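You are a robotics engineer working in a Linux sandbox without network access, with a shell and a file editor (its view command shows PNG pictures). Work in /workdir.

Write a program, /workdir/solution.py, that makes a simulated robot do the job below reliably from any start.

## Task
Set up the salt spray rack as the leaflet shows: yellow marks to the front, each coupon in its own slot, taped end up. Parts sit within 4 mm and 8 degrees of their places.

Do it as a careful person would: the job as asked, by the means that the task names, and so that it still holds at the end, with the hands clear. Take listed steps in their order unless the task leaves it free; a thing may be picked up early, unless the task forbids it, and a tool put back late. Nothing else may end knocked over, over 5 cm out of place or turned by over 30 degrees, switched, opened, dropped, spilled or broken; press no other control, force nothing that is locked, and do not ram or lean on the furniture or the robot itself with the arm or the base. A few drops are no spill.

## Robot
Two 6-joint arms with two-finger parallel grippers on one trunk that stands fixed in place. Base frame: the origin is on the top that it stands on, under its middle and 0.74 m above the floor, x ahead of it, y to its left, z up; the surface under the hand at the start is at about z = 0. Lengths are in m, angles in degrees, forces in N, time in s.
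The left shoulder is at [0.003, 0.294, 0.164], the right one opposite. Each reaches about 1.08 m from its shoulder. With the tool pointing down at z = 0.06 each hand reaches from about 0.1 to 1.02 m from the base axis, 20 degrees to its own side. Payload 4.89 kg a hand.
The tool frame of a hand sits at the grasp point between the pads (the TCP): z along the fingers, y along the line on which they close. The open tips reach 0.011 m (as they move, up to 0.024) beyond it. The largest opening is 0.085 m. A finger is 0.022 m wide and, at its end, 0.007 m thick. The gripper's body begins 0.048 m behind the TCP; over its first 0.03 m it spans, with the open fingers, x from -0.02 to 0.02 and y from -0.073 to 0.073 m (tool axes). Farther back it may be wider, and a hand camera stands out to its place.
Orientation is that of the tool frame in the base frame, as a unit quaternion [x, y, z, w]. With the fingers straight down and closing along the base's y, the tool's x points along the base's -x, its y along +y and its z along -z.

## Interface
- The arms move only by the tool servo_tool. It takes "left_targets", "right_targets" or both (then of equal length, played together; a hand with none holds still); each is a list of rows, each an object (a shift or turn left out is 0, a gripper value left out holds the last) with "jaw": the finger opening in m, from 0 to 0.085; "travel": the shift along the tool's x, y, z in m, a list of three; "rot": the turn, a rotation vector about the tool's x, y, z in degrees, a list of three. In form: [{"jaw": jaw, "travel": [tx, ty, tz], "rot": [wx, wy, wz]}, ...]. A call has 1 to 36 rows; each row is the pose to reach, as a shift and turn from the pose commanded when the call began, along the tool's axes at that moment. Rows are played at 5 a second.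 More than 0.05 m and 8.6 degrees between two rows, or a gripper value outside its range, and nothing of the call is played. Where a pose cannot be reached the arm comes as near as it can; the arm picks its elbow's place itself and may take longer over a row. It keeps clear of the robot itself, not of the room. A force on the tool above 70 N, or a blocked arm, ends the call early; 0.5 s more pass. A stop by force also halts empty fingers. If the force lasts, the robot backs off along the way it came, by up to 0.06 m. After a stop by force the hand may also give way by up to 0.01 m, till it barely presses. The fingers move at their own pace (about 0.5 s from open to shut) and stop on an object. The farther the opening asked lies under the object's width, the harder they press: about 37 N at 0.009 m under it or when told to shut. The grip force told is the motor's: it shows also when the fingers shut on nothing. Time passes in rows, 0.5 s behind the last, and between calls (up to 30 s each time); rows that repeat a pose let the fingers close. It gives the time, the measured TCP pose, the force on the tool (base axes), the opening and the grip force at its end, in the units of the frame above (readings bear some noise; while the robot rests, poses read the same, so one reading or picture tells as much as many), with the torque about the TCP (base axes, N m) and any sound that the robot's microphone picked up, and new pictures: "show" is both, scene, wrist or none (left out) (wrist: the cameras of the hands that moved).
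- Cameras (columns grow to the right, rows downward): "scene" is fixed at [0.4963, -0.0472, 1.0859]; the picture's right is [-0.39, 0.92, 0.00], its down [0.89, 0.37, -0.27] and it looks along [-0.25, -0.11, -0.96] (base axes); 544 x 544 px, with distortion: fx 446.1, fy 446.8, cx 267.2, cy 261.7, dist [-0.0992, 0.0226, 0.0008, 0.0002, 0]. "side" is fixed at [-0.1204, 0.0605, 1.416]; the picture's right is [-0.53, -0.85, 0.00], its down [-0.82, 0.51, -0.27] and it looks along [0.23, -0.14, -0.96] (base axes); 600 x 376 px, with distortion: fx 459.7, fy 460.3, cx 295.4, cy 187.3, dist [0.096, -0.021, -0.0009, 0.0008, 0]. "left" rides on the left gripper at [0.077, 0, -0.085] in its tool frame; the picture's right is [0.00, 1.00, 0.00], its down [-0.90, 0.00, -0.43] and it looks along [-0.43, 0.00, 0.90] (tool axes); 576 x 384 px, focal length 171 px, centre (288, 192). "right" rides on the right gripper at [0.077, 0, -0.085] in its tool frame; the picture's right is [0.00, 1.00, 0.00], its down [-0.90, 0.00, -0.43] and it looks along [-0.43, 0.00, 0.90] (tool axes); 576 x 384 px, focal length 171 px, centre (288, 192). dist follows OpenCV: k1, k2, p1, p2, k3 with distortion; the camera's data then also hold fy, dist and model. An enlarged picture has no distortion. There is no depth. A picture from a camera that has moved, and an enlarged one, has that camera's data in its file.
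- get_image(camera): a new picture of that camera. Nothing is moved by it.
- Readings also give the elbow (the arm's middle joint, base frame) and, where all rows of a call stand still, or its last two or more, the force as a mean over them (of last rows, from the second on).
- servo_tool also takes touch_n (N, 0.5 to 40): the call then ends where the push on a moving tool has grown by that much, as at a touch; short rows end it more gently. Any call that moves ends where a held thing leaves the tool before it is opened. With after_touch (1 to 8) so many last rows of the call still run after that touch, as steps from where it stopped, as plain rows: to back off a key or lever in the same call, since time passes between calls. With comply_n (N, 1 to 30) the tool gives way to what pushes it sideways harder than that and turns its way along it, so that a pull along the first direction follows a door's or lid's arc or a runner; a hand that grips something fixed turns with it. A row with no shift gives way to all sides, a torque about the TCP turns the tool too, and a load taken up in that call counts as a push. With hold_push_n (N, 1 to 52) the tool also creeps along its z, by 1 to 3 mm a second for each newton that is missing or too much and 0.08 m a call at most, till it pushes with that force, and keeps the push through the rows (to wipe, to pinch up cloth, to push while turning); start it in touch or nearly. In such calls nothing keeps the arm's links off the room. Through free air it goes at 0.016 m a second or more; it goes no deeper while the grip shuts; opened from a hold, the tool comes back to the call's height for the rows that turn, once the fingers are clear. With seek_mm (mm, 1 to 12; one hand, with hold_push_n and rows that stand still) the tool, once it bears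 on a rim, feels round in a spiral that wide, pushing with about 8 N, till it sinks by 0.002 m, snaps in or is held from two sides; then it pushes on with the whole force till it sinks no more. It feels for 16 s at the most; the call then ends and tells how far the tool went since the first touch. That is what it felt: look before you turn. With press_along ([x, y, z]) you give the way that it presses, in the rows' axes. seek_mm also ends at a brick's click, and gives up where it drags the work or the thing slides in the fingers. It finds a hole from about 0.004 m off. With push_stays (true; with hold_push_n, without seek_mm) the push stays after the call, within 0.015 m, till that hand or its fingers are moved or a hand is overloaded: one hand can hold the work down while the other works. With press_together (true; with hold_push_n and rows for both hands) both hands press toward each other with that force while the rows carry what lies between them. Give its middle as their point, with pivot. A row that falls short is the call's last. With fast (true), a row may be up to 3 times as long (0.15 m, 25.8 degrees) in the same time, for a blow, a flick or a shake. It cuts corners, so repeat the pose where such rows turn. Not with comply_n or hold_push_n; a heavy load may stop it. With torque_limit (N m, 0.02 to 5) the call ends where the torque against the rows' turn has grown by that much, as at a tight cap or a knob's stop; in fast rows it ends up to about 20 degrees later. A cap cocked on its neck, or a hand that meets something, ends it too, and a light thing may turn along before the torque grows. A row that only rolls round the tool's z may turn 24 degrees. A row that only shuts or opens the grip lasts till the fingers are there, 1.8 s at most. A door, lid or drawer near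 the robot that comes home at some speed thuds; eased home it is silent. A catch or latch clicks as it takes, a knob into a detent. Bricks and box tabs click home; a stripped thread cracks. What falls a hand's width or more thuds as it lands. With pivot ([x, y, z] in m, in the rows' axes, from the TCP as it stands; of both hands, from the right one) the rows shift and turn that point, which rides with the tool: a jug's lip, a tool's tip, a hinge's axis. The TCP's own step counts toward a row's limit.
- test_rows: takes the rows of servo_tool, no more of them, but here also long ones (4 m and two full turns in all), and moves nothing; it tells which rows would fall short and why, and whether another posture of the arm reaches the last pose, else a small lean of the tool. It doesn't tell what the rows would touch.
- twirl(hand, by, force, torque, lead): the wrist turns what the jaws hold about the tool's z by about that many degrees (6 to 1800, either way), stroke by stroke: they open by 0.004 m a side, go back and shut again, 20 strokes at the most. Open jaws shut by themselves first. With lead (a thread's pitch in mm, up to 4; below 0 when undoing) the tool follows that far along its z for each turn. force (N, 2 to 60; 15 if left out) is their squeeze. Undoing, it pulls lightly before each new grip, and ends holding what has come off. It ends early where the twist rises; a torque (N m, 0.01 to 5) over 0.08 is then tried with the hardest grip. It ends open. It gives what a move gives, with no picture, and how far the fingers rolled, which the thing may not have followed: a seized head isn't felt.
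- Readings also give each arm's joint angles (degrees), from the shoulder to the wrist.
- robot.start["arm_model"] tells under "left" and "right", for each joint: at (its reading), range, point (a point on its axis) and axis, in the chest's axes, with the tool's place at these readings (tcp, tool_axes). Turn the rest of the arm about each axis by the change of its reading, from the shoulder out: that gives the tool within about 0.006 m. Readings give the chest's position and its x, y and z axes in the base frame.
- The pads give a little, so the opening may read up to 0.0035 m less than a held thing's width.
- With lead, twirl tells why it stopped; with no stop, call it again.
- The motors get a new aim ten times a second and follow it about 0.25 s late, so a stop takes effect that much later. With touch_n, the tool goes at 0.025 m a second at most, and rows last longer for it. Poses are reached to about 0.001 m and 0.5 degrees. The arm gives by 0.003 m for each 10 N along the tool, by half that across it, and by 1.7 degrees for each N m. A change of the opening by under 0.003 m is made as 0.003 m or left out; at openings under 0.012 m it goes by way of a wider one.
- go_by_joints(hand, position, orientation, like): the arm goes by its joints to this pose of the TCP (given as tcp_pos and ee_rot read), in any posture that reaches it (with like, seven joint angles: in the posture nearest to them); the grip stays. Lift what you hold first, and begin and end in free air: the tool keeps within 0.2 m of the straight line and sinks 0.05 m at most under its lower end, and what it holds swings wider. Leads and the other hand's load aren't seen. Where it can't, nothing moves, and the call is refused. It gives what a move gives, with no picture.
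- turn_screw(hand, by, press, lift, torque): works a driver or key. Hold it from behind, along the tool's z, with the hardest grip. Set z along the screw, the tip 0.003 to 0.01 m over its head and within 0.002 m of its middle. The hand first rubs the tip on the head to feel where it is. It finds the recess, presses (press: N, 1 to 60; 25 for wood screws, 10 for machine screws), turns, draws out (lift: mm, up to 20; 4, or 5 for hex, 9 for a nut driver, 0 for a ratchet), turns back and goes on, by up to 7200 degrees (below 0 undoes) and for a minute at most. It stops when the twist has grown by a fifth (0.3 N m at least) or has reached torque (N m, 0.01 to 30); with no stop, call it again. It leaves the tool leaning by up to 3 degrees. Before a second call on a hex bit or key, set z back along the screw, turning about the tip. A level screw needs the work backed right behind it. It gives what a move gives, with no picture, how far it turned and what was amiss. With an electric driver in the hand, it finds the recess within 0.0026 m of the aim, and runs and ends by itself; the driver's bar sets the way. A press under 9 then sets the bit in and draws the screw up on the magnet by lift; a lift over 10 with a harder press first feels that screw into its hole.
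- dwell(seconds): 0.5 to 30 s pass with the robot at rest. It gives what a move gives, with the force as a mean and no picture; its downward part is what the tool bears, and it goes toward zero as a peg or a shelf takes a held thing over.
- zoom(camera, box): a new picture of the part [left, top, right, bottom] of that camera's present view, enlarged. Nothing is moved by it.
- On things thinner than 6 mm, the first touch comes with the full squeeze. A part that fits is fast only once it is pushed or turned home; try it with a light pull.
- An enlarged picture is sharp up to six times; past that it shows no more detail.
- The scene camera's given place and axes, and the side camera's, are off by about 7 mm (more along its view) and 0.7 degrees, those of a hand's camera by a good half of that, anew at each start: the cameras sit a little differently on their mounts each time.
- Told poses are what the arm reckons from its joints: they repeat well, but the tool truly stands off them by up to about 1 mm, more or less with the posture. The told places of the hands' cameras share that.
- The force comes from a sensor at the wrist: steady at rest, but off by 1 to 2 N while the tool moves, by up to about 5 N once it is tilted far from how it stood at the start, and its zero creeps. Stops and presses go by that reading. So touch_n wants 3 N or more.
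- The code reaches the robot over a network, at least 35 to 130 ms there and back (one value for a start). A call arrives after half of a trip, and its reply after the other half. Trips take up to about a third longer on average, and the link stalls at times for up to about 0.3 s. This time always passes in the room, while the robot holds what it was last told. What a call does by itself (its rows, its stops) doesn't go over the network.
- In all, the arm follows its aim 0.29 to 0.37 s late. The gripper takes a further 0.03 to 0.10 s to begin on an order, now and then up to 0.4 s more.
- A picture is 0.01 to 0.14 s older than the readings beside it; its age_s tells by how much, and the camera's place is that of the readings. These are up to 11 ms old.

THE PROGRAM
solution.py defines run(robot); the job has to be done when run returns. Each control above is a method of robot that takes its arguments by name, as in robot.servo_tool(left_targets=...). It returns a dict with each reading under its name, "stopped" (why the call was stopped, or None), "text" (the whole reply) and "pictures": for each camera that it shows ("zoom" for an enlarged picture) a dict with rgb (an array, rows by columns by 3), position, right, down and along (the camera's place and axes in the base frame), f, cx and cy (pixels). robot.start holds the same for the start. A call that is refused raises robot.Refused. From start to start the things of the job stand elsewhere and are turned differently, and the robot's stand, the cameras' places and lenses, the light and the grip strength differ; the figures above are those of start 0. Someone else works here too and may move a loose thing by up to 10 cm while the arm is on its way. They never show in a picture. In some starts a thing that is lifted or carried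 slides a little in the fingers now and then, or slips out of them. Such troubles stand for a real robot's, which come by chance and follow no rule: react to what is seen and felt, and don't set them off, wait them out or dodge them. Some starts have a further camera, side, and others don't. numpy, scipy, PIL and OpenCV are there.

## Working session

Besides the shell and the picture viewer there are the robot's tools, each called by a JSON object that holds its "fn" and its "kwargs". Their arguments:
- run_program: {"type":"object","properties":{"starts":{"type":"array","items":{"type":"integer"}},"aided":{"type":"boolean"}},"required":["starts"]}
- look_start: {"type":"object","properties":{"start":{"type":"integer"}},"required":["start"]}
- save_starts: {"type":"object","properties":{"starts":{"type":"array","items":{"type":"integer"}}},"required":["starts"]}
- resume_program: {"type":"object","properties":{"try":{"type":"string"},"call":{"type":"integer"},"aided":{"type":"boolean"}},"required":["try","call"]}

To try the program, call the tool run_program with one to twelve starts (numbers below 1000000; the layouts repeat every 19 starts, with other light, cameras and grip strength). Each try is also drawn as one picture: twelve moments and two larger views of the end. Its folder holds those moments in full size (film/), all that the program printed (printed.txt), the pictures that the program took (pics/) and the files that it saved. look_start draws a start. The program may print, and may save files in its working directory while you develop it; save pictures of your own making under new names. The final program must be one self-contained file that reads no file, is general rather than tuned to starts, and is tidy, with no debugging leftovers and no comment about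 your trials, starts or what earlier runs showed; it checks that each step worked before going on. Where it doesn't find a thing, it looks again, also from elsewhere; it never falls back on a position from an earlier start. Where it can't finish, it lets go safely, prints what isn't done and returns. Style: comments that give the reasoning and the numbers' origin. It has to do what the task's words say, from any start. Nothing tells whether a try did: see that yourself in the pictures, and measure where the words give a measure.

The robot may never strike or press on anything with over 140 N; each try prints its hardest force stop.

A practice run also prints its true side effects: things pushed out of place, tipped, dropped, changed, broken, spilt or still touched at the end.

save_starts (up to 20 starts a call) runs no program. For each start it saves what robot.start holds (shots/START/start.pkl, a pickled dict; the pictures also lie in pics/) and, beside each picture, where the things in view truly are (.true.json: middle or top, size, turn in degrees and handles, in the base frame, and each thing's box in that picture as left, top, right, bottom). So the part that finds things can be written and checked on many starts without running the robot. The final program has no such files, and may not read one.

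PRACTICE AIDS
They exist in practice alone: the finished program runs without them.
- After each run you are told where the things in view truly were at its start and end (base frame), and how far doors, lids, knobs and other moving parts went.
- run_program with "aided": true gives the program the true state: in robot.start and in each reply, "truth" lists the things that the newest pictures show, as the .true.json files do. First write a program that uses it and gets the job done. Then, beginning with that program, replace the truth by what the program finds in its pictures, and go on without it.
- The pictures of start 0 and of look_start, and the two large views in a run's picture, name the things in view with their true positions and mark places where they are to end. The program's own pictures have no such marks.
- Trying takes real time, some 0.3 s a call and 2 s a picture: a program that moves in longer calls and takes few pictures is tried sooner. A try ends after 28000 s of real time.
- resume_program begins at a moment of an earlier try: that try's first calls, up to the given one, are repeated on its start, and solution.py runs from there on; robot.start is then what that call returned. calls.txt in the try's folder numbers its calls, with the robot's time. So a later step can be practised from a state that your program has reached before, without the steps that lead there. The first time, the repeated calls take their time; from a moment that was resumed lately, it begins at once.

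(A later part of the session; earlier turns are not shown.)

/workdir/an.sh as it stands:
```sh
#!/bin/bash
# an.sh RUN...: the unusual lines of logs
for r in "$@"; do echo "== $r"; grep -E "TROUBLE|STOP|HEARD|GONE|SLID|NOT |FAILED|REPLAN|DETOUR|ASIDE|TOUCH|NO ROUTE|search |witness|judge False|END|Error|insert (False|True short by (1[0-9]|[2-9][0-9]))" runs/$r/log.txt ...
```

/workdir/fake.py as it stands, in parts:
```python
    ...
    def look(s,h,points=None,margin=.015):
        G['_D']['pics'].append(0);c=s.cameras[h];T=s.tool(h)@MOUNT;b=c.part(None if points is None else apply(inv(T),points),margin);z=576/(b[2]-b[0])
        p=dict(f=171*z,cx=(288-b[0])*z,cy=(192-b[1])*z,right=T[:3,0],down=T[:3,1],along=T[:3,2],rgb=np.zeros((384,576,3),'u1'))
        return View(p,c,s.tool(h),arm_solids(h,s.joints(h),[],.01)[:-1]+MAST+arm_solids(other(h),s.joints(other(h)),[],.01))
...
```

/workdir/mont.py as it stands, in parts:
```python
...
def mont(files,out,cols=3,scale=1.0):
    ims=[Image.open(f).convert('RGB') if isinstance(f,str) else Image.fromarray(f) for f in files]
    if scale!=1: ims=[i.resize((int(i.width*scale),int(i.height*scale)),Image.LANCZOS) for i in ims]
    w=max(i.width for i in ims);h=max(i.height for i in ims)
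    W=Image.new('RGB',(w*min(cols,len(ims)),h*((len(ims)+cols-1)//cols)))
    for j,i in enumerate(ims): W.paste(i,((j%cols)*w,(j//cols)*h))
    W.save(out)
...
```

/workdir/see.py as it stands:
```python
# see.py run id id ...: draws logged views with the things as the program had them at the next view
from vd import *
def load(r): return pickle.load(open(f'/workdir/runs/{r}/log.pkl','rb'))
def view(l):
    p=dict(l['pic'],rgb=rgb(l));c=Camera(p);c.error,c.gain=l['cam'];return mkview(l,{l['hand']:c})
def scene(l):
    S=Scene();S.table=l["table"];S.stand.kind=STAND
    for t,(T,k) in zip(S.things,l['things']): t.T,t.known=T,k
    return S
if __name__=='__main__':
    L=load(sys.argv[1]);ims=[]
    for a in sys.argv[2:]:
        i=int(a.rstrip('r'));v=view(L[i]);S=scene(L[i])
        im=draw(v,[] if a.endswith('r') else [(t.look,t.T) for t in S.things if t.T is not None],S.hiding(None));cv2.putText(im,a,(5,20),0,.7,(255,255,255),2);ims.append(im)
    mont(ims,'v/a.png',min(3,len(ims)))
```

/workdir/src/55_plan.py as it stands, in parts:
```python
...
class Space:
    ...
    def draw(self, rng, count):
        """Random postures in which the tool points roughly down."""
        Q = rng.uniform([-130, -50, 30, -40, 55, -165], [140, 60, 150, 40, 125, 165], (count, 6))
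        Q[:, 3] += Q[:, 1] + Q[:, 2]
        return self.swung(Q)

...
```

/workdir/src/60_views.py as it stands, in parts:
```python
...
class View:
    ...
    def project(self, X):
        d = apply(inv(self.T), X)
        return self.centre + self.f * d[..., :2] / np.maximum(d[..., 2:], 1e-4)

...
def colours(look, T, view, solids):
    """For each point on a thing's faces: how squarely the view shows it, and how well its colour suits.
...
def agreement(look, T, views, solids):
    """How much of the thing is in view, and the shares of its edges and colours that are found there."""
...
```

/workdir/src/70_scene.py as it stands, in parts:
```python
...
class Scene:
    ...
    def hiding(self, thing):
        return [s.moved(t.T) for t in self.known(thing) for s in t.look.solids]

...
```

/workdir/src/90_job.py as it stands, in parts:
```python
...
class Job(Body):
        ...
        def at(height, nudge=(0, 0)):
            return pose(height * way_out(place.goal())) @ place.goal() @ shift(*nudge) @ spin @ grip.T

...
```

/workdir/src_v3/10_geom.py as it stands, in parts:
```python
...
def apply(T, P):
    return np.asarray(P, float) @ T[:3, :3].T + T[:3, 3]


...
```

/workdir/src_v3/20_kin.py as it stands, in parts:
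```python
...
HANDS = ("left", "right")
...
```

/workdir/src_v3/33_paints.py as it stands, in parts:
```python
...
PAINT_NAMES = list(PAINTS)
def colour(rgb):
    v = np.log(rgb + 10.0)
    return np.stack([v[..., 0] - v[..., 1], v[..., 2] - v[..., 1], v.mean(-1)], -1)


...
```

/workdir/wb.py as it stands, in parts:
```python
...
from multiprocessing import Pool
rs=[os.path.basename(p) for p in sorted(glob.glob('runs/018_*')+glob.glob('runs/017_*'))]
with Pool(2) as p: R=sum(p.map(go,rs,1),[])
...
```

{"fn": "run_program", "kwargs": {"starts": [28,30,19,27,31,26], "aided": true}}

```text
start 28: the program ran to its end; ended at 1387 s after 633 calls; force stops 0; side effects: none; picture: runs/019_start28/film.png
truly, at the start (base frame, m): salt rack base middle [0.163, 0.013, 0.017], turned 101.0 degrees; brass test coupon middle [0.249, 0.337, 0.042], turned -80.0 degrees; black test coupon middle [0.168, 0.406, 0.042], turned -80.0 degrees; red test coupon middle [0.263, 0.256, 0.042], turned -80.0 degrees; green test coupon middle [0.196, 0.244, 0.042], turned -80.0 degrees; nickel test coupon middle [0.235, 0.417, 0.042], turned -80.0 degrees; purple test coupon middle [0.182, 0.325, 0.042], turned -80.0 degrees; slotted comb middle [0.382, -0.021, 0.013], turned 7.0 degrees; fog collector middle [0.114, -0.306, 0.038], turned 139.0 degrees; fog funnel middle [0.499, -0.202, 0.036], turned -86.0 degrees; slotted comb middle [0.267, -0.384, 0.013], turned 56.0 degrees; fog collector middle [0.344, -0.142, 0.038], turned -38.0 degrees; fog funnel middle [0.356, -0.242, 0.036], turned 51.0 degrees; leaflet middle [0.6, 0.15, 0.133], turned -95.0 degrees; funnel rest middle [0.41, -0.26, 0.017], turned -90.0 degrees; coupon stand middle [0.216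, 0.331, 0.01], turned -80.0 degrees
truly, at the end (base frame, m): salt rack base middle [0.163, 0.013, 0.017], turned 101.0 degrees; brass test coupon middle [0.249, 0.337, 0.042], turned -80.0 degrees; black test coupon middle [0.168, 0.406, 0.042], turned -80.0 degrees; red test coupon middle [0.132, -0.038, 0.058], turned -79.0 degrees; green test coupon middle [0.196, 0.244, 0.042], turned -80.0 degrees; nickel test coupon middle [0.235, 0.417, 0.042], turned -80.0 degrees; purple test coupon middle [0.116, 0.049, 0.058], turned -79.0 degrees; slotted comb middle [0.171, -0.03, 0.031], turned 101.0 degrees; fog collector middle [0.114, -0.306, 0.038], turned 139.0 degrees; fog funnel middle [0.499, -0.202, 0.036], turned -86.0 degrees; slotted comb middle [0.155, 0.056, 0.031], turned 101.0 degrees; fog collector middle [0.344, -0.142, 0.038], turned -38.0 degrees; fog funnel middle [0.356, -0.242, 0.036], turned 51.0 degrees
Trouble: the nickel is not between the fingers.
Trouble: the nickel is not between the fingers.
Trouble: the nickel is not between the fingers.
Not in place: black, nickel, brass, green, collector, collector, funnel, funnel.

start 30: the program ran to its end; ended at 928 s after 536 calls; force stops 0; side effects: none; picture: runs/019_start30/film.png
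truly, at the start (base frame, m): salt rack base middle [0.267, -0.067, 0.017], turned -91.0 degrees; brass test coupon middle [0.392, 0.273, 0.042], turned -75.0 degrees; black test coupon middle [0.304, 0.334, 0.042], turned -75.0 degrees; red test coupon middle [0.413, 0.194, 0.042], turned -75.0 degrees; green test coupon middle [0.348, 0.176, 0.042], turned -75.0 degrees; nickel test coupon middle [0.37, 0.352, 0.042], turned -75.0 degrees; purple test coupon middle [0.326, 0.255, 0.042], turned -75.0 degrees; slotted comb middle [0.067, -0.177, 0.013], turned 174.0 degrees; fog collector middle [0.425, -0.232, 0.038], turned 124.0 degrees; fog funnel middle [0.422, 0.016, 0.036], turned 100.0 degrees; slotted comb middle [0.329, -0.547, 0.013], turned 112.0 degrees; fog collector middle [0.208, -0.442, 0.038], turned 92.0 degrees; fog funnel middle [0.554, -0.33, 0.036], turned 170.0 degrees; leaflet middle [0.591, -0.01, 0.133], turned -93.0 degrees; coupon stand middle [0.359, 0.264, 0.01], turned -75.0 degrees; funnel rest middle [0.41, -0.36, 0.017], turned -90.0 degrees
truly, at the end (base frame, m): salt rack base middle [0.267, -0.067, 0.017], turned -91.0 degrees; brass test coupon middle [0.248, -0.023, 0.058], turned -91.0 degrees; black test coupon middle [0.278, -0.023, 0.058], turned -91.0 degrees; red test coupon middle [0.308, -0.023, 0.058], turned -91.0 degrees; green test coupon middle [0.247, -0.11, 0.058], turned -91.0 degrees; nickel test coupon middle [0.277, -0.111, 0.058], turned -91.0 degrees; purple test coupon middle [0.307, -0.111, 0.058], turned -91.0 degrees; slotted comb middle [0.266, -0.111, 0.031], turned -91.0 degrees; fog collector middle [0.266, -0.192, 0.056], turned 138.0 degrees; fog funnel middle [0.269, 0.058, 0.103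], turned 85.0 degrees; slotted comb middle [0.267, -0.023, 0.031], turned -91.0 degrees; fog collector middle [0.269, 0.058, 0.056], turned 47.0 degrees; fog funnel middle [0.266, -0.192, 0.103], turned -81.0 degrees; funnel rest middle [0.41, -0.36, 0.017], turned -90.0 degrees; coupon stand middle [0.359, 0.264, 0.01], turned -75.0 degrees
Trouble: the comb has slipped out.
The rack is set up.

start 19: the program ran to its end; ended at 1740 s after 657 calls; force stops 0; side effects: none; picture: runs/019_start19/film.png
truly, at the start (base frame, m): salt rack base middle [0.234, -0.136, 0.017], turned -88.0 degrees; brass test coupon middle [0.189, 0.184, 0.042], turned -54.0 degrees; black test coupon middle [0.086, 0.21, 0.042], turned -54.0 degrees; red test coupon middle [0.237, 0.118, 0.042], turned -54.0 degrees; green test coupon middle [0.182, 0.078, 0.042], turned -54.0 degrees; nickel test coupon middle [0.141, 0.25, 0.042], turned -54.0 degrees; purple test coupon middle [0.134, 0.144, 0.042], turned -54.0 degrees; slotted comb middle [0.26, -0.638, 0.013], turned -72.0 degrees; fog collector middle [0.502, -0.52, 0.038], turned -63.0 degrees; fog funnel middle [0.383, -0.165, 0.036], turned 0.0 degrees; slotted comb middle [0.001, -0.135, 0.013], turned -27.0 degrees; fog collector middle [0.24, -0.415, 0.038], turned 141.0 degrees; leaflet middle [0.567, -0.088, 0.133], turned -90.0 degrees; funnel rest middle [0.36, -0.41, 0.017], turned -90.0 degrees
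truly, at the end (base frame, m): salt rack base middle [0.234, -0.136, 0.017], turned -88.0 degrees; brass test coupon middle [0.213, -0.093, 0.058], turned -88.0 degrees; black test coupon middle [0.243, -0.091, 0.058], turned -88.0 degrees; red test coupon middle [0.273, -0.09, 0.058], turned -88.0 degrees; green test coupon middle [0.216, -0.181, 0.058], turned -88.0 degrees; nickel test coupon middle [0.246, -0.179, 0.058], turned -88.0 degrees; purple test coupon middle [0.276, -0.179, 0.058], turned -88.0 degrees; slotted comb middle [0.235, -0.18, 0.031], turned -88.0 degrees; fog collector middle [0.229, -0.011, 0.056], turned -1.0 degrees; fog funnel middle [0.24, -0.261, 0.103], turned -15.0 degrees; slotted comb middle [0.232, -0.092, 0.031], turned -88.0 degrees; fog collector middle [0.24, -0.261, 0.056], turned 158.0 degrees; fog funnel middle [0.23, -0.011, 0.103], turned 130.0 degrees
The rack is set up.

start 27: the program ran to its end; ended at 1077 s after 563 calls; force stops 0; side effects: none; picture: runs/019_start27/film.png
truly, at the start (base frame, m): salt rack base middle [0.208, 0.186, 0.017], turned -16.0 degrees; brass test coupon middle [0.295, 0.442, 0.042], turned -93.0 degrees; black test coupon middle [0.232, 0.528, 0.042], turned -93.0 degrees; red test coupon middle [0.29, 0.36, 0.042], turned -93.0 degrees; green test coupon middle [0.222, 0.364, 0.042], turned -93.0 degrees; nickel test coupon middle [0.3, 0.524, 0.042], turned -93.0 degrees; purple test coupon middle [0.227, 0.446, 0.042], turned -93.0 degrees; slotted comb middle [0.209, -0.037, 0.013], turned 173.0 degrees; fog collector middle [0.317, -0.043, 0.038], turned 5.0 degrees; fog funnel middle [0.057, -0.192, 0.036], turned -138.0 degrees; slotted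 comb middle [0.526, -0.153, 0.013], turned -39.0 degrees; fog collector middle [0.468, 0.147, 0.038], turned 110.0 degrees; fog funnel middle [0.399, -0.058, 0.036], turned 164.0 degrees; leaflet middle [0.613, 0.15, 0.133], turned -87.0 degrees; coupon stand middle [0.261, 0.444, 0.01], turned -93.0 degrees; funnel rest middle [0.41, -0.16, 0.017], turned -90.0 degrees
truly, at the end (base frame, m): salt rack base middle [0.208, 0.186, 0.017], turned -16.0 degrees; brass test coupon middle [0.16, 0.179, 0.058], turned -16.0 degrees; black test coupon middle [0.169, 0.208, 0.058], turned -16.0 degrees; red test coupon middle [0.177, 0.237, 0.058], turned -16.0 degrees; green test coupon middle [0.245, 0.155, 0.058], turned 164.0 degrees; nickel test coupon middle [0.253, 0.184, 0.058], turned 164.0 degrees; purple test coupon middle [0.261, 0.212, 0.058], turned 164.0 degrees; slotted comb middle [0.25, 0.174, 0.031], turned -16.0 degrees; fog collector middle [0.088, 0.221, 0.056], turned 30.0 degrees; fog funnel middle [0.088, 0.221, 0.103], turned 126.0 degrees; slotted comb middle [0.166, 0.198, 0.031], turned -16.0 degrees; fog collector middle [0.328, 0.151, 0.056], turned 125.0 degrees; fog funnel middle [0.327, 0.151, 0.103], turned -167.0 degrees
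Trouble: the funnel has slipped out.
Trouble: the funnel has slipped out.
The rack is set up.

start 31: the program ran to its end; ended at 890 s after 508 calls; force stops 0; side effects: none; picture: runs/019_start31/film.png
truly, at the start (base frame, m): salt rack base middle [0.254, 0.025, 0.017], turned -89.0 degrees; brass test coupon middle [0.349, 0.354, 0.042], turned -77.0 degrees; black test coupon middle [0.264, 0.419, 0.042], turned -77.0 degrees; red test coupon middle [0.367, 0.274, 0.042], turned -77.0 degrees; green test coupon middle [0.301, 0.259, 0.042], turned -77.0 degrees; nickel test coupon middle [0.331, 0.434, 0.042], turned -77.0 degrees; purple test coupon middle [0.283, 0.339, 0.042], turned -77.0 degrees; slotted comb middle [0.253, -0.208, 0.013], turned 172.0 degrees; fog collector middle [0.137, -0.292, 0.038], turned -56.0 degrees; fog funnel middle [0.44, 0.051, 0.036], turned -42.0 degrees; slotted comb middle [0.43, -0.083, 0.013], turned -22.0 degrees; fog collector middle [0.27, -0.422, 0.038], turned -171.0 degrees; fog funnel middle [0.437, -0.383, 0.036], turned 124.0 degrees; leaflet middle [0.628, -0.001, 0.133], turned -89.0 degrees; funnel rest middle [0.41, -0.26, 0.017], turned -90.0 degrees
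truly, at the end (base frame, m): salt rack base middle [0.254, 0.025, 0.017], turned -89.0 degrees; brass test coupon middle [0.234, 0.07, 0.058], turned -89.0 degrees; black test coupon middle [0.264, 0.07, 0.058], turned -89.0 degrees; red test coupon middle [0.294, 0.071, 0.058], turned -89.0 degrees; green test coupon middle [0.236, -0.019, 0.058], turned -89.0 degrees; nickel test coupon middle [0.266, -0.018, 0.058], turned -89.0 degrees; purple test coupon middle [0.296, -0.017, 0.058], turned -89.0 degrees; slotted comb middle [0.254, 0.07, 0.031], turned -89.0 degrees; fog collector middle [0.252, 0.15, 0.056], turned 111.0 degrees; fog funnel middle [0.257, -0.1, 0.103], turned -72.0 degrees; slotted comb middle [0.256, -0.018, 0.031], turned -89.0 degrees; fog collector middle [0.257, -0.099, 0.056], turned -155.0 degrees; fog funnel middle [0.251, 0.15, 0.103], turned -177.0 degrees
The rack is set up.

start 26: the program ran to its end; ended at 852 s after 480 calls; force stops 0; side effects: none; picture: runs/019_start26/film.png
truly, at the start (base frame, m): salt rack base middle [0.277, -0.037, 0.017], turned -179.0 degrees; brass test coupon middle [0.345, 0.202, 0.042], turned -52.0 degrees; black test coupon middle [0.241, 0.225, 0.042], turned -52.0 degrees; red test coupon middle [0.395, 0.137, 0.042], turned -52.0 degrees; green test coupon middle [0.341, 0.095, 0.042], turned -52.0 degrees; nickel test coupon middle [0.295, 0.267, 0.042], turned -52.0 degrees; purple test coupon middle [0.291, 0.16, 0.042], turned -52.0 degrees; slotted comb middle [0.299, -0.197, 0.013], turned -120.0 degrees; fog collector middle [0.288, -0.446, 0.038], turned 49.0 degrees; fog funnel middle [0.304, -0.549, 0.036], turned 22.0 degrees; slotted comb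 middle [0.048, -0.169, 0.013], turned 177.0 degrees; fog collector middle [0.315, -0.32, 0.038], turned -87.0 degrees; fog funnel middle [0.22, -0.313, 0.036], turned 50.0 degrees; leaflet middle [0.597, -0.091, 0.133], turned -98.0 degrees; funnel rest middle [0.41, -0.36, 0.017], turned -90.0 degrees; coupon stand middle [0.318, 0.181, 0.01], turned -52.0 degrees
truly, at the end (base frame, m): salt rack base middle [0.277, -0.037, 0.017], turned -179.0 degrees; brass test coupon middle [0.321, -0.016, 0.058], turned -179.0 degrees; black test coupon middle [0.322, -0.046, 0.058], turned -179.0 degrees; red test coupon middle [0.322, -0.076, 0.058], turned -179.0 degrees; green test coupon middle [0.233, -0.018, 0.058], turned 1.0 degrees; nickel test coupon middle [0.235, -0.048, 0.058], turned -179.0 degrees; purple test coupon middle [0.236, -0.078, 0.058], turned 1.0 degrees; slotted comb middle [0.322, -0.035, 0.031], turned -179.0 degrees; fog collector middle [0.152, -0.039, 0.056], turned 65.0 degrees; fog funnel middle [0.153, -0.038, 0.103], turned 172.0 degrees; slotted comb middle [0.234, -0.037, 0.031], turned -179.0 degrees; fog collector middle [0.403, -0.035, 0.056], turned -71.0 degrees; fog funnel middle [0.402, -0.035, 0.103], turned 80.0 degrees
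The rack is set up.
```

```bash
cd /workdir; W=170 ./an.sh 019_start28 | head -50; grep -A17 "survey ->" runs/019_start28/log.txt | cut -c1-150 | head -20; W=170 ./an.sh 019_start19 | head -40
```

```text
== 019_start28
 126.2 drive -> NO ROUTE left [ 15. -20. 70. 50.1 90. -136.8] [ -15. 15. 40. 55. 90. -136.8] 
 126.2 drive -> NO ROUTE left [ 15. -20. 70. 50.1 90. -136.8] [ -30.5 0. 50. 50. 90. -136.8] 
 140.9 drive -> NO ROUTE right [ -0.2 -20.1 70. 50. 89.9 88.5] [ 91.5 25.9 52.3 85.4 73.3 -101.9] [3s]
 458.3 refit -> nickel FAILED 0.29 [66] [234, 417, 42] tilt 0 yaw 100 ERR [-0.6 0.3 -0.5] true tilt 0 yaw -80 
 458.3 pick -> REPLAN 
 458.3 search nickel call 225
 489.2 search -> True [235, 417, 41] tilt 0 yaw 100 ERR [-0.5 0.5 -0.7] true tilt 0 yaw -80 [5s]
 497.6 refit -> nickel FAILED 0.24 [74] [235, 417, 41] tilt 0 yaw 100 ERR [-0.5 0.5 -0.7] true tilt 0 yaw -80 
 497.6 pick -> REPLAN 
 497.6 search nickel call 245
 528.1 refit -> nickel FAILED 0.28 [78, 79, 80] [235, 417, 41] tilt 0 yaw 100 ERR [-0.4 0.4 -0.7] true tilt 0 yaw -80 
 546.9 GONE ['nickel'] [81, 82, 83]
 546.9 refit -> nickel FAILED 0.22 [81, 82, 83] [235, 417, 41] tilt 1 yaw 100 ERR [-0. 0.5 -0.9] true tilt 0 yaw -80 
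 566.9 GONE ['nickel'] [84, 85, 86]
 566.9 search -> True [235, 421, 42] tilt 1 yaw 100 ERR [ 0.1 3.6 -0.5] true tilt 0 yaw -80 [10s]
 594.9 refit -> nickel FAILED 0.29 [88, 89] [234, 417, 41] tilt 1 yaw 100 ERR [-0.6 0.4 -0.8] true tilt 0 yaw -80 
 594.9 TROUBLE the nickel is not between the fingers
 599.6 search nickel call 293
 631.0 refit -> nickel FAILED 0.29 [93, 94, 95] [234, 417, 41] tilt 0 yaw 100 ERR [-0.7 0.3 -1. ] true tilt 0 yaw -80 
 649.0 GONE ['nickel'] [96, 97, 98]
 649.0 refit -> nickel FAILED 0.20 [96, 97, 98] [222, 331, 43] tilt 90 yaw 10 ERR [-13.2 -86.2 1.1] true tilt 0 yaw -80 
 663.8 GONE ['nickel'] [99, 100, 101]
 663.8 refit -> nickel FAILED 0.24 [99, 100, 101] [234, 254, 12] tilt 73 yaw -171 ERR [ -1.4 -162.9 -30. ] true tilt 0 yaw -80 
 709.1 drive -> NO ROUTE left [ -30.1 -20.1 95.1 75.1 90. -116.1] [ 90. -20. 70. 50. 90. -116.1] [3s]
 709.1 drive -> NO ROUTE left [ -30.1 -20.1 95.1 75.1 90. -116.1] [ 105. -20. 95. 75. 90. -116.1] [3s]
 845.7 GONE ['nickel'] [117, 118, 119]
 845.7 search -> True [234, 417, 42] tilt 0 yaw 100 ERR [-0.8 0.4 -0.2] true tilt 0 yaw -80 [29s]
 857.7 refit -> nickel FAILED 0.27 [121] [234, 417, 42] tilt 0 yaw 100 ERR [-0.8 0.4 -0.2] true tilt 0 yaw -80 
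 857.7 pick -> REPLAN 
 857.7 search nickel call 396
 863.8 drive -> NO ROUTE left [ 19.7 -47.3 132.5 83.2 114.7 94.1] [-66.5 -29.5 122.2 68.8 85.4 -55.5] 
 894.5 search -> True [234, 417, 42] tilt 0 yaw 100 ERR [-0.8 0.4 -0.2] true tilt 0 yaw -80 [4s]
 907.0 refit -> nickel FAILED 0.27 [129] [234, 417, 42] tilt 0 yaw 100 ERR [-0.8 0.4 -0.2] true tilt 0 yaw -80 
 907.0 pick -> REPLAN 
 907.0 search nickel call 419
 936.6 search -> True [234, 417, 42] tilt 1 yaw 100 ERR [-0.9 0.3 0.1] true tilt 0 yaw -80 [3s]
 947.7 refit -> nickel FAILED 0.24 [137] [234, 417, 42] tilt 1 yaw 100 ERR [-0.9 0.3 0.1] true tilt 0 yaw -80 
 947.7 pick -> REPLAN 
 947.7 search nickel call 438
 978.5 search -> True [234, 418, 42] tilt 0 yaw 100 ERR [-0.8 0.5 -0.3] true tilt 0 yaw -80 [4s]
1000.7 refit -> nickel FAILED 0.29 [145, 146] [234, 417, 42] tilt 1 yaw 100 ERR [-0.8 0.4 -0.2] true tilt 0 yaw -80 
1000.7 TROUBLE the nickel is not between the fingers
1005.7 search nickel call 466
1035.7 search -> True [234, 417, 42] tilt 0 yaw 100 ERR [-0.8 0.5 -0.3] true tilt 0 yaw -80 [4s]
1055.9 refit -> nickel FAILED 0.28 [154] [234, 417, 42] tilt 0 yaw 100 ERR [-0.8 0.5 -0.3] true tilt 0 yaw -80 
1055.9 pick -> REPLAN 
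1055.9 search nickel call 488
1095.5 search -> True [234, 418, 41] tilt 0 yaw 100 ERR [-0.7 0.6 -1.2] true tilt 0 yaw -80 [4s]
1114.3 refit -> nickel FAILED 0.26 [162, 163] [234, 417, 41] tilt 1 yaw 100 ERR [-1. 0.5 -1.1] true tilt 0 yaw -80 
 235.3  survey -> table [-0.085, 0.74, -0.625, 0.71] left [-0.3 -3.9  8.9 -0.2 -0.5  0.2] right [ 1.2 -2.7 -3.2 -0.2  0.1 -0.1]
          leaflet True [577, 152, 130] tilt 0 yaw -95 ERR [-22.8   1.9  -2.6] true tilt 0 yaw -95
          base True [162, 13, 17] tilt 0 yaw 101 ERR [-0.5  0.4  0. ] true tilt 0 yaw 101
          stand True [215, 331, 10] tilt 0 yaw 100 ERR [-1.  -0.  -0.1] true tilt 0 yaw -80
          rest True [409, -260, 17] tilt 0 yaw 90
          comb True [266, -384, 13] tilt 0 yaw 56 ERR [-1.1 -0.   0.2] true tilt 0 yaw 56
          comb True [382, -21, 13] tilt 0 yaw 7 ERR [-0.4  0.1  0.2] true tilt 0 yaw 7
          funnel True [498, -202, 36] tilt 0 yaw 1 ERR [-0.8  0.3  0. ] true tilt 0 yaw -86
          funnel True [355, -242, 36] tilt 0 yaw -1 ERR [-1.3  0.1  0. ] true tilt 0 yaw 51
          collector True [113, -306, 37] tilt 0 yaw 1 ERR [-1.3 -0.1 -0.8] true tilt 0 yaw 139
          collector True [344, -142, 37] tilt 0 yaw 13 ERR [-0.3 -0.4 -0.8] true tilt 0 yaw -38
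          red True [263, 256, 41] tilt 0 yaw 100 ERR [-0.1  0.1 -0.8] true tilt 0 yaw -80
          purple True [182, 325, 42] tilt 0 yaw 100 ERR [-0.4  0.1 -0.5] true tilt 0 yaw -80
          black True [167, 406, 42] tilt 0 yaw 100 ERR [-0.6 -0.4 -0.4] true tilt 0 yaw -80
          nickel True [234, 417, 42] tilt 0 yaw 100 ERR [-0.6  0.3 -0.5] true tilt 0 yaw -80
          brass True [248, 337, 41] tilt 0 yaw 100 ERR [-0.5 -0.  -0.7] true tilt 0 yaw -80
          green True [196, 244, 41] tilt 0 yaw 100 ERR [-0.1  0.2 -0.6] true tilt 0 yaw -80 [61s]
 235.3  pick comb left cost 1.6 g1 w58 lean 0/0  call 94
== 019_start19
 106.6 drive -> NO ROUTE right [100.7 28.8 45.9 46.7 101.4 81.8] [-45. 0. 50. 50. 90. 81.8] [3s]
 106.6 drive -> NO ROUTE right [100.7 28.8 45.9 46.7 101.4 81.8] [-30. 15. 40. 55. 90. 81.8] [3s]
 106.6 drive -> NO ROUTE left [ 53.9 47.1 42.4 127.2 99.7 -89. ] [ 0. -20. 70. 50. 90. -89.] 
 106.6 drive -> NO ROUTE right [100.7 28.8 45.9 46.7 101.4 81.8] [ 0. -20. 70. 50. 90. 81.8] 
 106.6 drive -> NO ROUTE left [ 53.9 47.1 42.4 127.2 99.7 -89. ] [ 0. -20. 70. 50. 90. -89.] 
 106.6 drive -> NO ROUTE right [100.7 28.8 45.9 46.7 101.4 81.8] [-45. 0. 50. 50. 90. 81.8] [3s]
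 106.6 drive -> NO ROUTE right [100.7 28.8 45.9 46.7 101.4 81.8] [-30. 15. 40. 55. 90. 81.8] [3s]
 106.6 drive -> NO ROUTE right [100.7 28.8 45.9 46.7 101.4 81.8] [-30. 15. 40. 55. 90. 81.8] [3s]
 106.6 drive -> NO ROUTE left [ 53.9 47.1 42.4 127.2 99.7 -89. ] [ 0. -20. 70. 50. 90. -89.] 
 106.6 drive -> NO ROUTE right [100.7 28.8 45.9 46.7 101.4 81.8] [ 0. -20. 70. 50. 90. 81.8] 
 106.6 drive -> NO ROUTE left [ 53.9 47.1 42.4 127.2 99.7 -89. ] [ 0. -20. 70. 50. 90. -89.] 
 106.6 drive -> NO ROUTE right [100.7 28.8 45.9 46.7 101.4 81.8] [-30. 15. 40. 55. 90. 81.8] [3s]
 106.6 drive -> NO ROUTE left [ 53.9 47.1 42.4 127.2 99.7 -89. ] [ -0.6 -40. 90. 50. 90. -89. ] 
 106.6 drive -> NO ROUTE left [ 53.9 47.1 42.4 127.2 99.7 -89. ] [ 0. -40. 90. 50. 90. -89.] 
 106.6 drive -> NO ROUTE right [100.7 28.8 45.9 46.7 101.4 81.8] [ 0. -20. 70. 50. 90. 81.8] 
 106.6 drive -> NO ROUTE left [ 53.9 47.1 42.4 127.2 99.7 -89. ] [ 0. -20. 70. 50. 90. -89.] 
 106.6 drive -> NO ROUTE right [100.7 28.8 45.9 46.7 101.4 81.8] [ 0. -20. 70. 50. 90. 81.8] 
 106.6 drive -> NO ROUTE left [ 53.9 47.1 42.4 127.2 99.7 -89. ] [ -0.6 -40. 90. 50. 90. -89. ] 
 106.6 drive -> NO ROUTE left [ 53.9 47.1 42.4 127.2 99.7 -89. ] [ 0. -40. 90. 50. 90. -89.] 
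 106.6 drive -> NO ROUTE left [ 53.9 47.1 42.4 127.2 99.7 -89. ] [ 0. -40. 90. 50. 90. -89.] 
 106.6 drive -> NO ROUTE left [ 53.9 47.1 42.4 127.2 99.7 -89. ] [ -0.6 -40. 90. 50. 90. -89. ] 
 106.6 drive -> NO ROUTE right [100.7 28.8 45.9 46.7 101.4 81.8] [ 0. -20. 70. 50. 90. 81.8] 
 106.6 drive -> NO ROUTE left [ 53.9 47.1 42.4 127.2 99.7 -89. ] [ 0. -20. 70. 50. 90. -89.] 
 106.6 drive -> NO ROUTE right [100.7 28.8 45.9 46.7 101.4 81.8] [ 0. -20. 70. 50. 90. 81.8] 
 106.6 drive -> NO ROUTE left [ 53.9 47.1 42.4 127.2 99.7 -89. ] [ 0. -40. 90. 50. 90. -89.] 
 106.6 drive -> NO ROUTE left [ 53.9 47.1 42.4 127.2 99.7 -89. ] [ -0.6 -40. 90. 50. 90. -89. ] 
 138.7 drive -> NO ROUTE left [ 15. 15.1 39.9 54.8 90.1 -89. ] [ 15. 0. 50. 50. 90. -89.] 
 138.7 drive -> NO ROUTE left [ 15. 15.1 39.9 54.8 90.1 -89. ] [ 0. -40. 90. 50. 90. -89.] 
 138.7 drive -> NO ROUTE right [ 98.5 41. 36.1 99.4 78.7 -13.2] [ 0. -20. 70. 50. 90. -13.2] [3s]
 138.7 drive -> NO ROUTE left [ 15. 15.1 39.9 54.8 90.1 -89. ] [ 0. -20. 70. 50. 90. -89.] 
 138.7 drive -> NO ROUTE right [ 98.5 41. 36.1 99.4 78.7 -13.2] [ 0. -20. 70. 50. 90. -13.2] [3s]
 138.7 drive -> NO ROUTE left [ 15. 15.1 39.9 54.8 90.1 -89. ] [ 15. 0. 50. 50. 90. -89.] 
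 138.7 drive -> NO ROUTE left [ 15. 15.1 39.9 54.8 90.1 -89. ] [ 0. -40. 90. 50. 90. -89.] 
 138.7 drive -> NO ROUTE left [ 15. 15.1 39.9 54.8 90.1 -89. ] [ 15. 0. 50. 50. 90. -89.] 
 138.7 drive -> NO ROUTE left [ 15. 15.1 39.9 54.8 90.1 -89. ] [ 0. -40. 90. 50. 90. -89.] 
 138.7 drive -> NO ROUTE right [ 98.5 41. 36.1 99.4 78.7 -13.2] [ 0. -20. 70. 50. 90. -13.2] [3s]
 138.7 drive -> NO ROUTE left [ 15. 15.1 39.9 54.8 90.1 -89. ] [ 0. -20. 70. 50. 90. -89.] 
 138.7 drive -> NO ROUTE right [ 98.5 41. 36.1 99.4 78.7 -13.2] [ 0. -20. 70. 50. 90. -13.2] [3s]
 138.7 drive -> NO ROUTE left [ 15. 15.1 39.9 54.8 90.1 -89. ] [ 15. 0. 50. 50. 90. -89.] 
```

```bash
cd /workdir && wc -l v/rand1.txt; grep -v "{}" v/rand1.txt | cut -c1-420
```

```text
60 v/rand1.txt
115 0 132s 431 comb:r2.2 comb:r2.2 red:r0.5 purp:r0.8 red:r1.3 purp:r1.6 red:r1.8 purp:r2.1 red:r2.7 purp:r3.0 red:r3.3 purp:r3.5 red:r4.0 purp:r4.3 red:r4.8 purp:r5.0 blac:r2.9 nick:r3.8 blac:r4.4 blac:r5.9 blac:r6.4 blac:r6.9 blac:r8.1F blac:r8.9 blac:r9.4 blac:r9.9 blac:r11.1 bras:r0.9 gree:r1.1 bras:r1.8 gree:r2.0 bras:r2.8 gree:r3.0 bras:r3.4 gree:r3.6 bras:r4.3 gree:r4.5 gree:r5.2 bras:r5.3 bras:r5.9 gree:r6.0 
117 0 75s 530 comb:l2.1 comb:l2.5 purp:l0.9 red:l1.4 blac:l0.9 nick:l1.2 gree:r1.1 bras:l1.4 coll:l0.9 coll:l3.7 coll:l4.5 coll:l5.8 funn:l0.3 funn:r0.4 {'Trouble: there is no way to the collector.': 2} []
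119 0 21s 498 comb:r1.7 comb:r4.0 purp:r0.9 red:l1.1 nick:r0.8 blac:l1.4 gree:l1.2 bras:l1.5 coll:l0.2 coll:l1.0 funn:l0.3 funn:l0.7 funn:l1.7 {'Trouble: there is no way to the funnel.': 1} []
118 0 40s 538 comb:l2.8 comb:l4.4D comb:r2.2 purp:r0.4 red:r0.7 blac:r0.5 nick:r0.7 bras:r0.6 gree:l0.9 coll:r0.4 coll:l0.6 funn:l0.4 funn:l1.6 funn:l2.9 {'Trouble: there is no way to the funnel.': 1} []
121 0 33s 542 comb:l2.1 comb:r2.4 red:r0.5 purp:l0.9 nick:r0.6 blac:r0.6 gree:l0.8 bras:l0.9 coll:l0.7 coll:r1.2 coll:l2.0 funn:r0.4 funn:l0.7 {'Trouble: there is no way to the collector.': 1} []
127 0 36s 211 comb:r2.7 comb:r3.6 purp:r0.5 purp:r1.3 purp:r1.8 red:r1.9 purp:r2.7 red:r2.9 purp:r3.2 red:r3.5 purp:r4.0 red:r4.4 purp:r4.7 red:r5.1 purp:r5.3 red:r5.8 {'Trouble: there is no way to the purple.': 8, 'Trouble: there is no way to the red.': 6, 'Not in place: red, purple, black, nickel, brass, green, collector, collector, funnel, funnel.': 1} []
137 0 39s 547 comb:l1.8 comb:l2.2 comb:l2.7 comb:l3.5 purp:r0.9 red:l1.3 blac:l1.1 nick:l1.5 gree:l0.9 bras:l1.0 coll:r0.4 coll:l1.1 funn:l1.0 funn:r1.4 {'Trouble: there is no way to the comb.': 2} []
140 0 25s 520 comb:r1.7 comb:l1.9 red:r0.9 purp:l1.1 nick:r0.8 blac:r1.0 bras:r1.3 gree:l1.3 coll:r0.6 coll:r1.3 funn:l0.4 funn:l0.9 funn:l1.6 {'Trouble: there is no way to the funnel.': 1} []
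138 0 100s 894 comb:r2.2 {'Trouble: there is no comb that can be taken.': 14, 'Not in place: comb, red, purple, black, nickel, brass, green, collector, collector, funnel, funnel.': 1} []
141 0 44s 302 comb:r1.8 comb:l9.9 comb:l10.4 comb:l12.2 comb:l12.7 comb:l13.9 comb:l14.4 comb:l16.2 comb:l16.7 comb:l17.9 comb:l18.4 comb:l20.2 comb:l20.7 comb:l21.9 comb:l22.4 {'Trouble: there is no way to the comb.': 14, 'Not in place: comb, red, purple, black, nickel, brass, green, collector, collector, funnel, funnel.': 1} []
143 0 57s 591 comb:l1.8 comb:l1.9 red:r0.6 purp:r0.5 blac:r1.2 nick:r5.4F bras:r0.4 gree:r0.5 coll:r0.3 {'Trouble: there is no collector that can be taken.': 14, 'Not in place: collector, funnel, funnel.': 1} ['True']
146 0 56s 253 comb:r2.2 comb:r3.8D comb:r2.4 purp:r6.0F red:r6.2F red:r6.8F purp:r6.8F red:r7.6F purp:r7.8F red:r8.2F purp:r9.0F red:r9.3F purp:r9.7F red:r9.9F red:r10.4F purp:r10.5F red:r10.9F {'Trouble: there is no way to the purple.': 6, 'Trouble: there is no way to the red.': 8, 'Not in place: red, purple, black, nickel, brass, green, collector, collector, funnel, funnel.': 1} []
150 0 29s 512 comb:l2.3 {'Trouble: there is no comb that can be taken.': 14, 'Not in place: comb, red, purple, black, nickel, brass, green, collector, collector, funnel, funnel.': 1} []
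154 0 39s 560 comb:l1.7 comb:r2.3 purp:r0.7 red:r1.1 nick:r0.6 blac:r0.7 bras:r0.9 gree:l5.3 coll:l0.3 coll:r0.9 funn:l0.5 funn:l0.6 funn:l1.7 {'Trouble: there is no way to the funnel.': 1} []
```

```bash
cd /workdir && export OMP_NUM_THREADS=1 && python3 see.py 019_start28 66r 74r 78r 81r 88r 89r 66 74 89; python3 - <<'E'
from see import *
L=load('019_start28')
for i in (66,74,78,79,80,81,88,89,121):
    l=L[i];v=view(l);S=scene(l);t=S.things[13];f,s=colours(t.look,t.T,v,S.hiding(t));X=apply(t.T,t.look.spot);c=colour(v.at(v.rgb,v.project(X)))
    out=[]
    for p in ('nickel','tape'):
        m=(f>0)&(t.look.spot_paint==PAINT_NAMES.index(p))
        if m.any(): out+=[p,m.sum(),np.median(c[m],0).round(2),s[m].mean().round(2)]
    print(i,l['hand'],l['cam'][1].round(2),np.round(agreement(t.look,t.T,[v],S.hiding(t)),2),*out)
E
```

```text
66 right [1.14 1.07 1.17] [63.2   0.45  0.58] nickel 38 [-0.49  0.37  4.44] 0.43 tape 26 [-0.16  0.04  4.72] 0.68
74 right [1.14 1.07 1.17] [63.2   0.43  0.46] nickel 38 [-0.64  0.43  4.44] 0.17 tape 26 [-0.12  0.02  4.68] 0.8
78 right [1.14 1.07 1.17] [63.2   0.43  0.51] nickel 38 [-0.53  0.39  4.51] 0.42 tape 26 [-0.15  0.04  4.7 ] 0.62
79 right [1.14 1.07 1.17] [69.6   0.46  0.77] nickel 50 [-0.08  0.06  4.45] 0.76 tape 30 [-0.06 -0.03  4.63] 0.8
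80 right [1.14 1.07 1.17] [69.6   0.45  0.45] nickel 41 [-0.56  0.4   4.44] 0.31 tape 28 [-0.15  0.05  4.63] 0.67
81 right [1.14 1.07 1.17] [84.4   0.11  0.96] nickel 60 [-0.   -0.03  4.71] 0.96 tape 20 [-0.01 -0.04  4.74] 0.95
88 right [1.14 1.07 1.17] [63.2   0.22  0.56] nickel 38 [-0.5   0.37  4.36] 0.43 tape 26 [-0.18  0.06  4.63] 0.66
89 right [1.14 1.07 1.17] [63.2   0.54  0.45] nickel 38 [-0.68  0.43  4.53] 0.19 tape 26 [-0.14  0.04  4.62] 0.77
121 left [1.08 1.01 1.09] [63.2   0.49  0.48] nickel 39 [-0.7   0.42  4.49] 0.24 tape 26 [-0.15  0.04  4.64] 0.84
```

View /workdir/v/a.png

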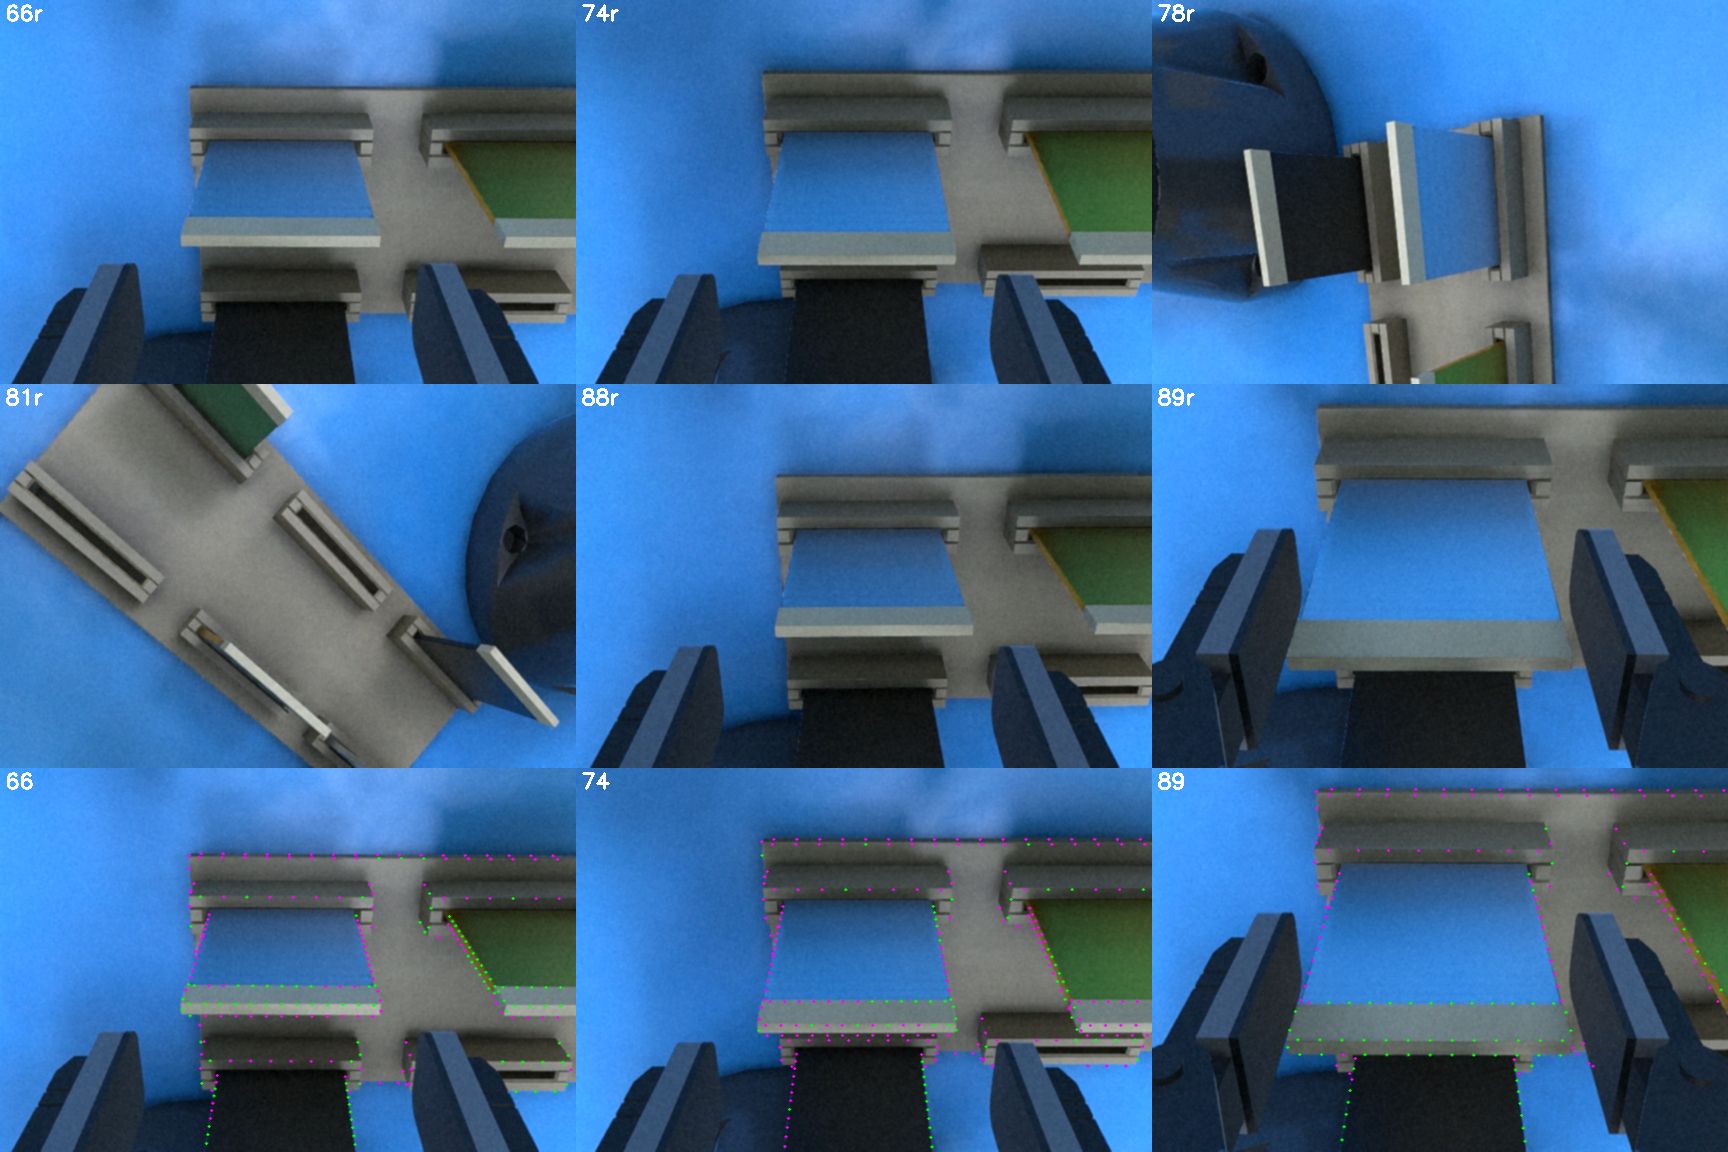

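```bash
cd /workdir && export OMP_NUM_THREADS=1 && sed -i "s/glob.glob('runs\/018_\*')+glob.glob('runs\/017_\*')/glob.glob('runs\/019_*')/" wb.py && python3 wb.py; python3 - <<'E'
from see import *
for r in sorted(glob.glob('runs/019_*')):
    L=load(os.path.basename(r));first=next(i for i,l in enumerate(L) if all(k for _,k in l['things'][10:]))
    for h in HANDS:
        g0=[l for l in L[:first] if l['hand']==h][-1]['cam'][1];g1=[l for l in L[first:] if l['hand']==h][0]['cam'][1];print(r,h,np.log(g1/g0).round(3),g0.round(2))
L=load('019_start28');first=next(i for i,l in enumerate(L) if all(k for _,k in l['things'][10:]));print(first)
mont([draw(view(L[i]),[]) for i in range(first-8,first+1)],'v/a.png',3)
E
```

```text
start19 l [-0.05  0.04  4.76] [-0.05  0.04  4.94] [ 0.04 -0.13  4.56] [-0.01  0.00  5.06] [-0.80  0.36  4.66]
start19 r [-0.09  0.06  4.65] [-0.07  0.00  4.90] [ 0.02 -0.13  4.49] [-0.05  0.01  5.04] [-0.82  0.37  4.71]
start26 l [-0.10  0.05  4.80] [-0.06 -0.00  5.27] [ 0.00 -0.12  4.55] [-0.06  0.01  5.04] [-0.83  0.35  4.70]
start26 r [-0.18  0.08  4.75] [-0.10  0.01  5.20] [-0.07 -0.10  4.57] [-0.14  0.03  5.00] [-0.84  0.33  4.72]
start27 l [-0.08  0.05  4.79] [-0.05 -0.01  5.15] [ 0.02 -0.13  4.45] [-0.05  0.01  5.04] [-0.80  0.36  4.70]
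start27 r [-0.12  0.04  4.77] [-0.09 -0.02  5.17] [-0.02 -0.14  4.47] [-0.09  0.00  5.01] [-0.84  0.35  4.66]
start28 l [-0.11  0.06  4.81] [-0.07  0.00  5.18] [-0.01 -0.11  4.46] [-0.08  0.03  4.97] [-0.85  0.37  4.75]
start28 r [-0.09  0.04  4.85] [-0.05 -0.01  5.19] [ 0.00 -0.14  4.46] [-0.05  0.01  5.08] [-0.84  0.36  4.62]
start30 l [-0.11  0.02  4.83] [-0.08 -0.03  5.20] [-0.01 -0.15  4.57] [-0.06 -0.02  5.11] [-0.83  0.34  4.71]
start30 r [-0.04  0.03  4.74] [-0.01 -0.03  5.13] [ 0.06 -0.16  4.51] [ 0.00 -0.01  5.06] [-0.79  0.36  4.71]
start31 l [-0.14  0.06  4.74] [-0.10  0.00  5.21] [-0.04 -0.11  4.48] [-0.10  0.02  5.02] [-0.84  0.37  4.72]
start31 r [-0.08  0.04  4.84] [-0.04 -0.01  5.25] [ 0.02 -0.15  4.54] [-0.04 -0.00  5.08] [-0.82  0.35  4.68]
base [-0.10  0.05  4.78] sd [ 0.04  0.01  0.05] vs base [ 0.00  0.00  0.00] vs low table [ 0.02  0.02  0.07]
comb [-0.06 -0.00  5.15] sd [ 0.02  0.02  0.11] vs base [ 0.02  0.02  0.08] vs low table [ 0.01  0.02  0.11]
stand [ 0.00 -0.13  4.51] sd [ 0.03  0.02  0.05] vs base [ 0.00  0.01  0.07] vs low table [ 0.02  0.02  0.05]
rest [ 0.00 -0.16  4.90] sd [ 0.04  0.02  0.04] vs base [ 0.01  0.01  0.06] vs low table [ 0.03  0.03  0.06]
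leaflet [-0.06  0.01  5.04] sd [ 0.04  0.01  0.04] vs base [ 0.00  0.00  0.05] vs low table [ 0.03  0.02  0.06]
runs/019_start19 left [0. 0. 0.] [1.27 1.12 1.09]
runs/019_start19 right [0. 0. 0.] [1.14 1.08 1.02]
runs/019_start26 left [0.016 0.    0.092] [0.91 0.92 0.93]
runs/019_start26 right [0.098 0.    0.078] [0.64 0.7  0.71]
runs/019_start27 left [-0.016  0.     0.062] [1.   1.06 1.24]
runs/019_start27 right [0.027 0.    0.083] [0.93 0.98 1.02]
runs/019_start28 left [-0.002  0.     0.076] [1.08 1.01 1.01]
runs/019_start28 right [-0.015  0.     0.112] [1.16 1.07 1.04]
runs/019_start30 left [0.012 0.    0.106] [1.09 1.18 1.22]
runs/019_start30 right [-0.055  0.     0.08 ] [1.18 1.16 1.22]
runs/019_start31 left [ 0.036 -0.     0.048] [0.95 0.98 1.  ]
runs/019_start31 right [-0.031  0.     0.095] [1.02 1.02 1.09]
33
```

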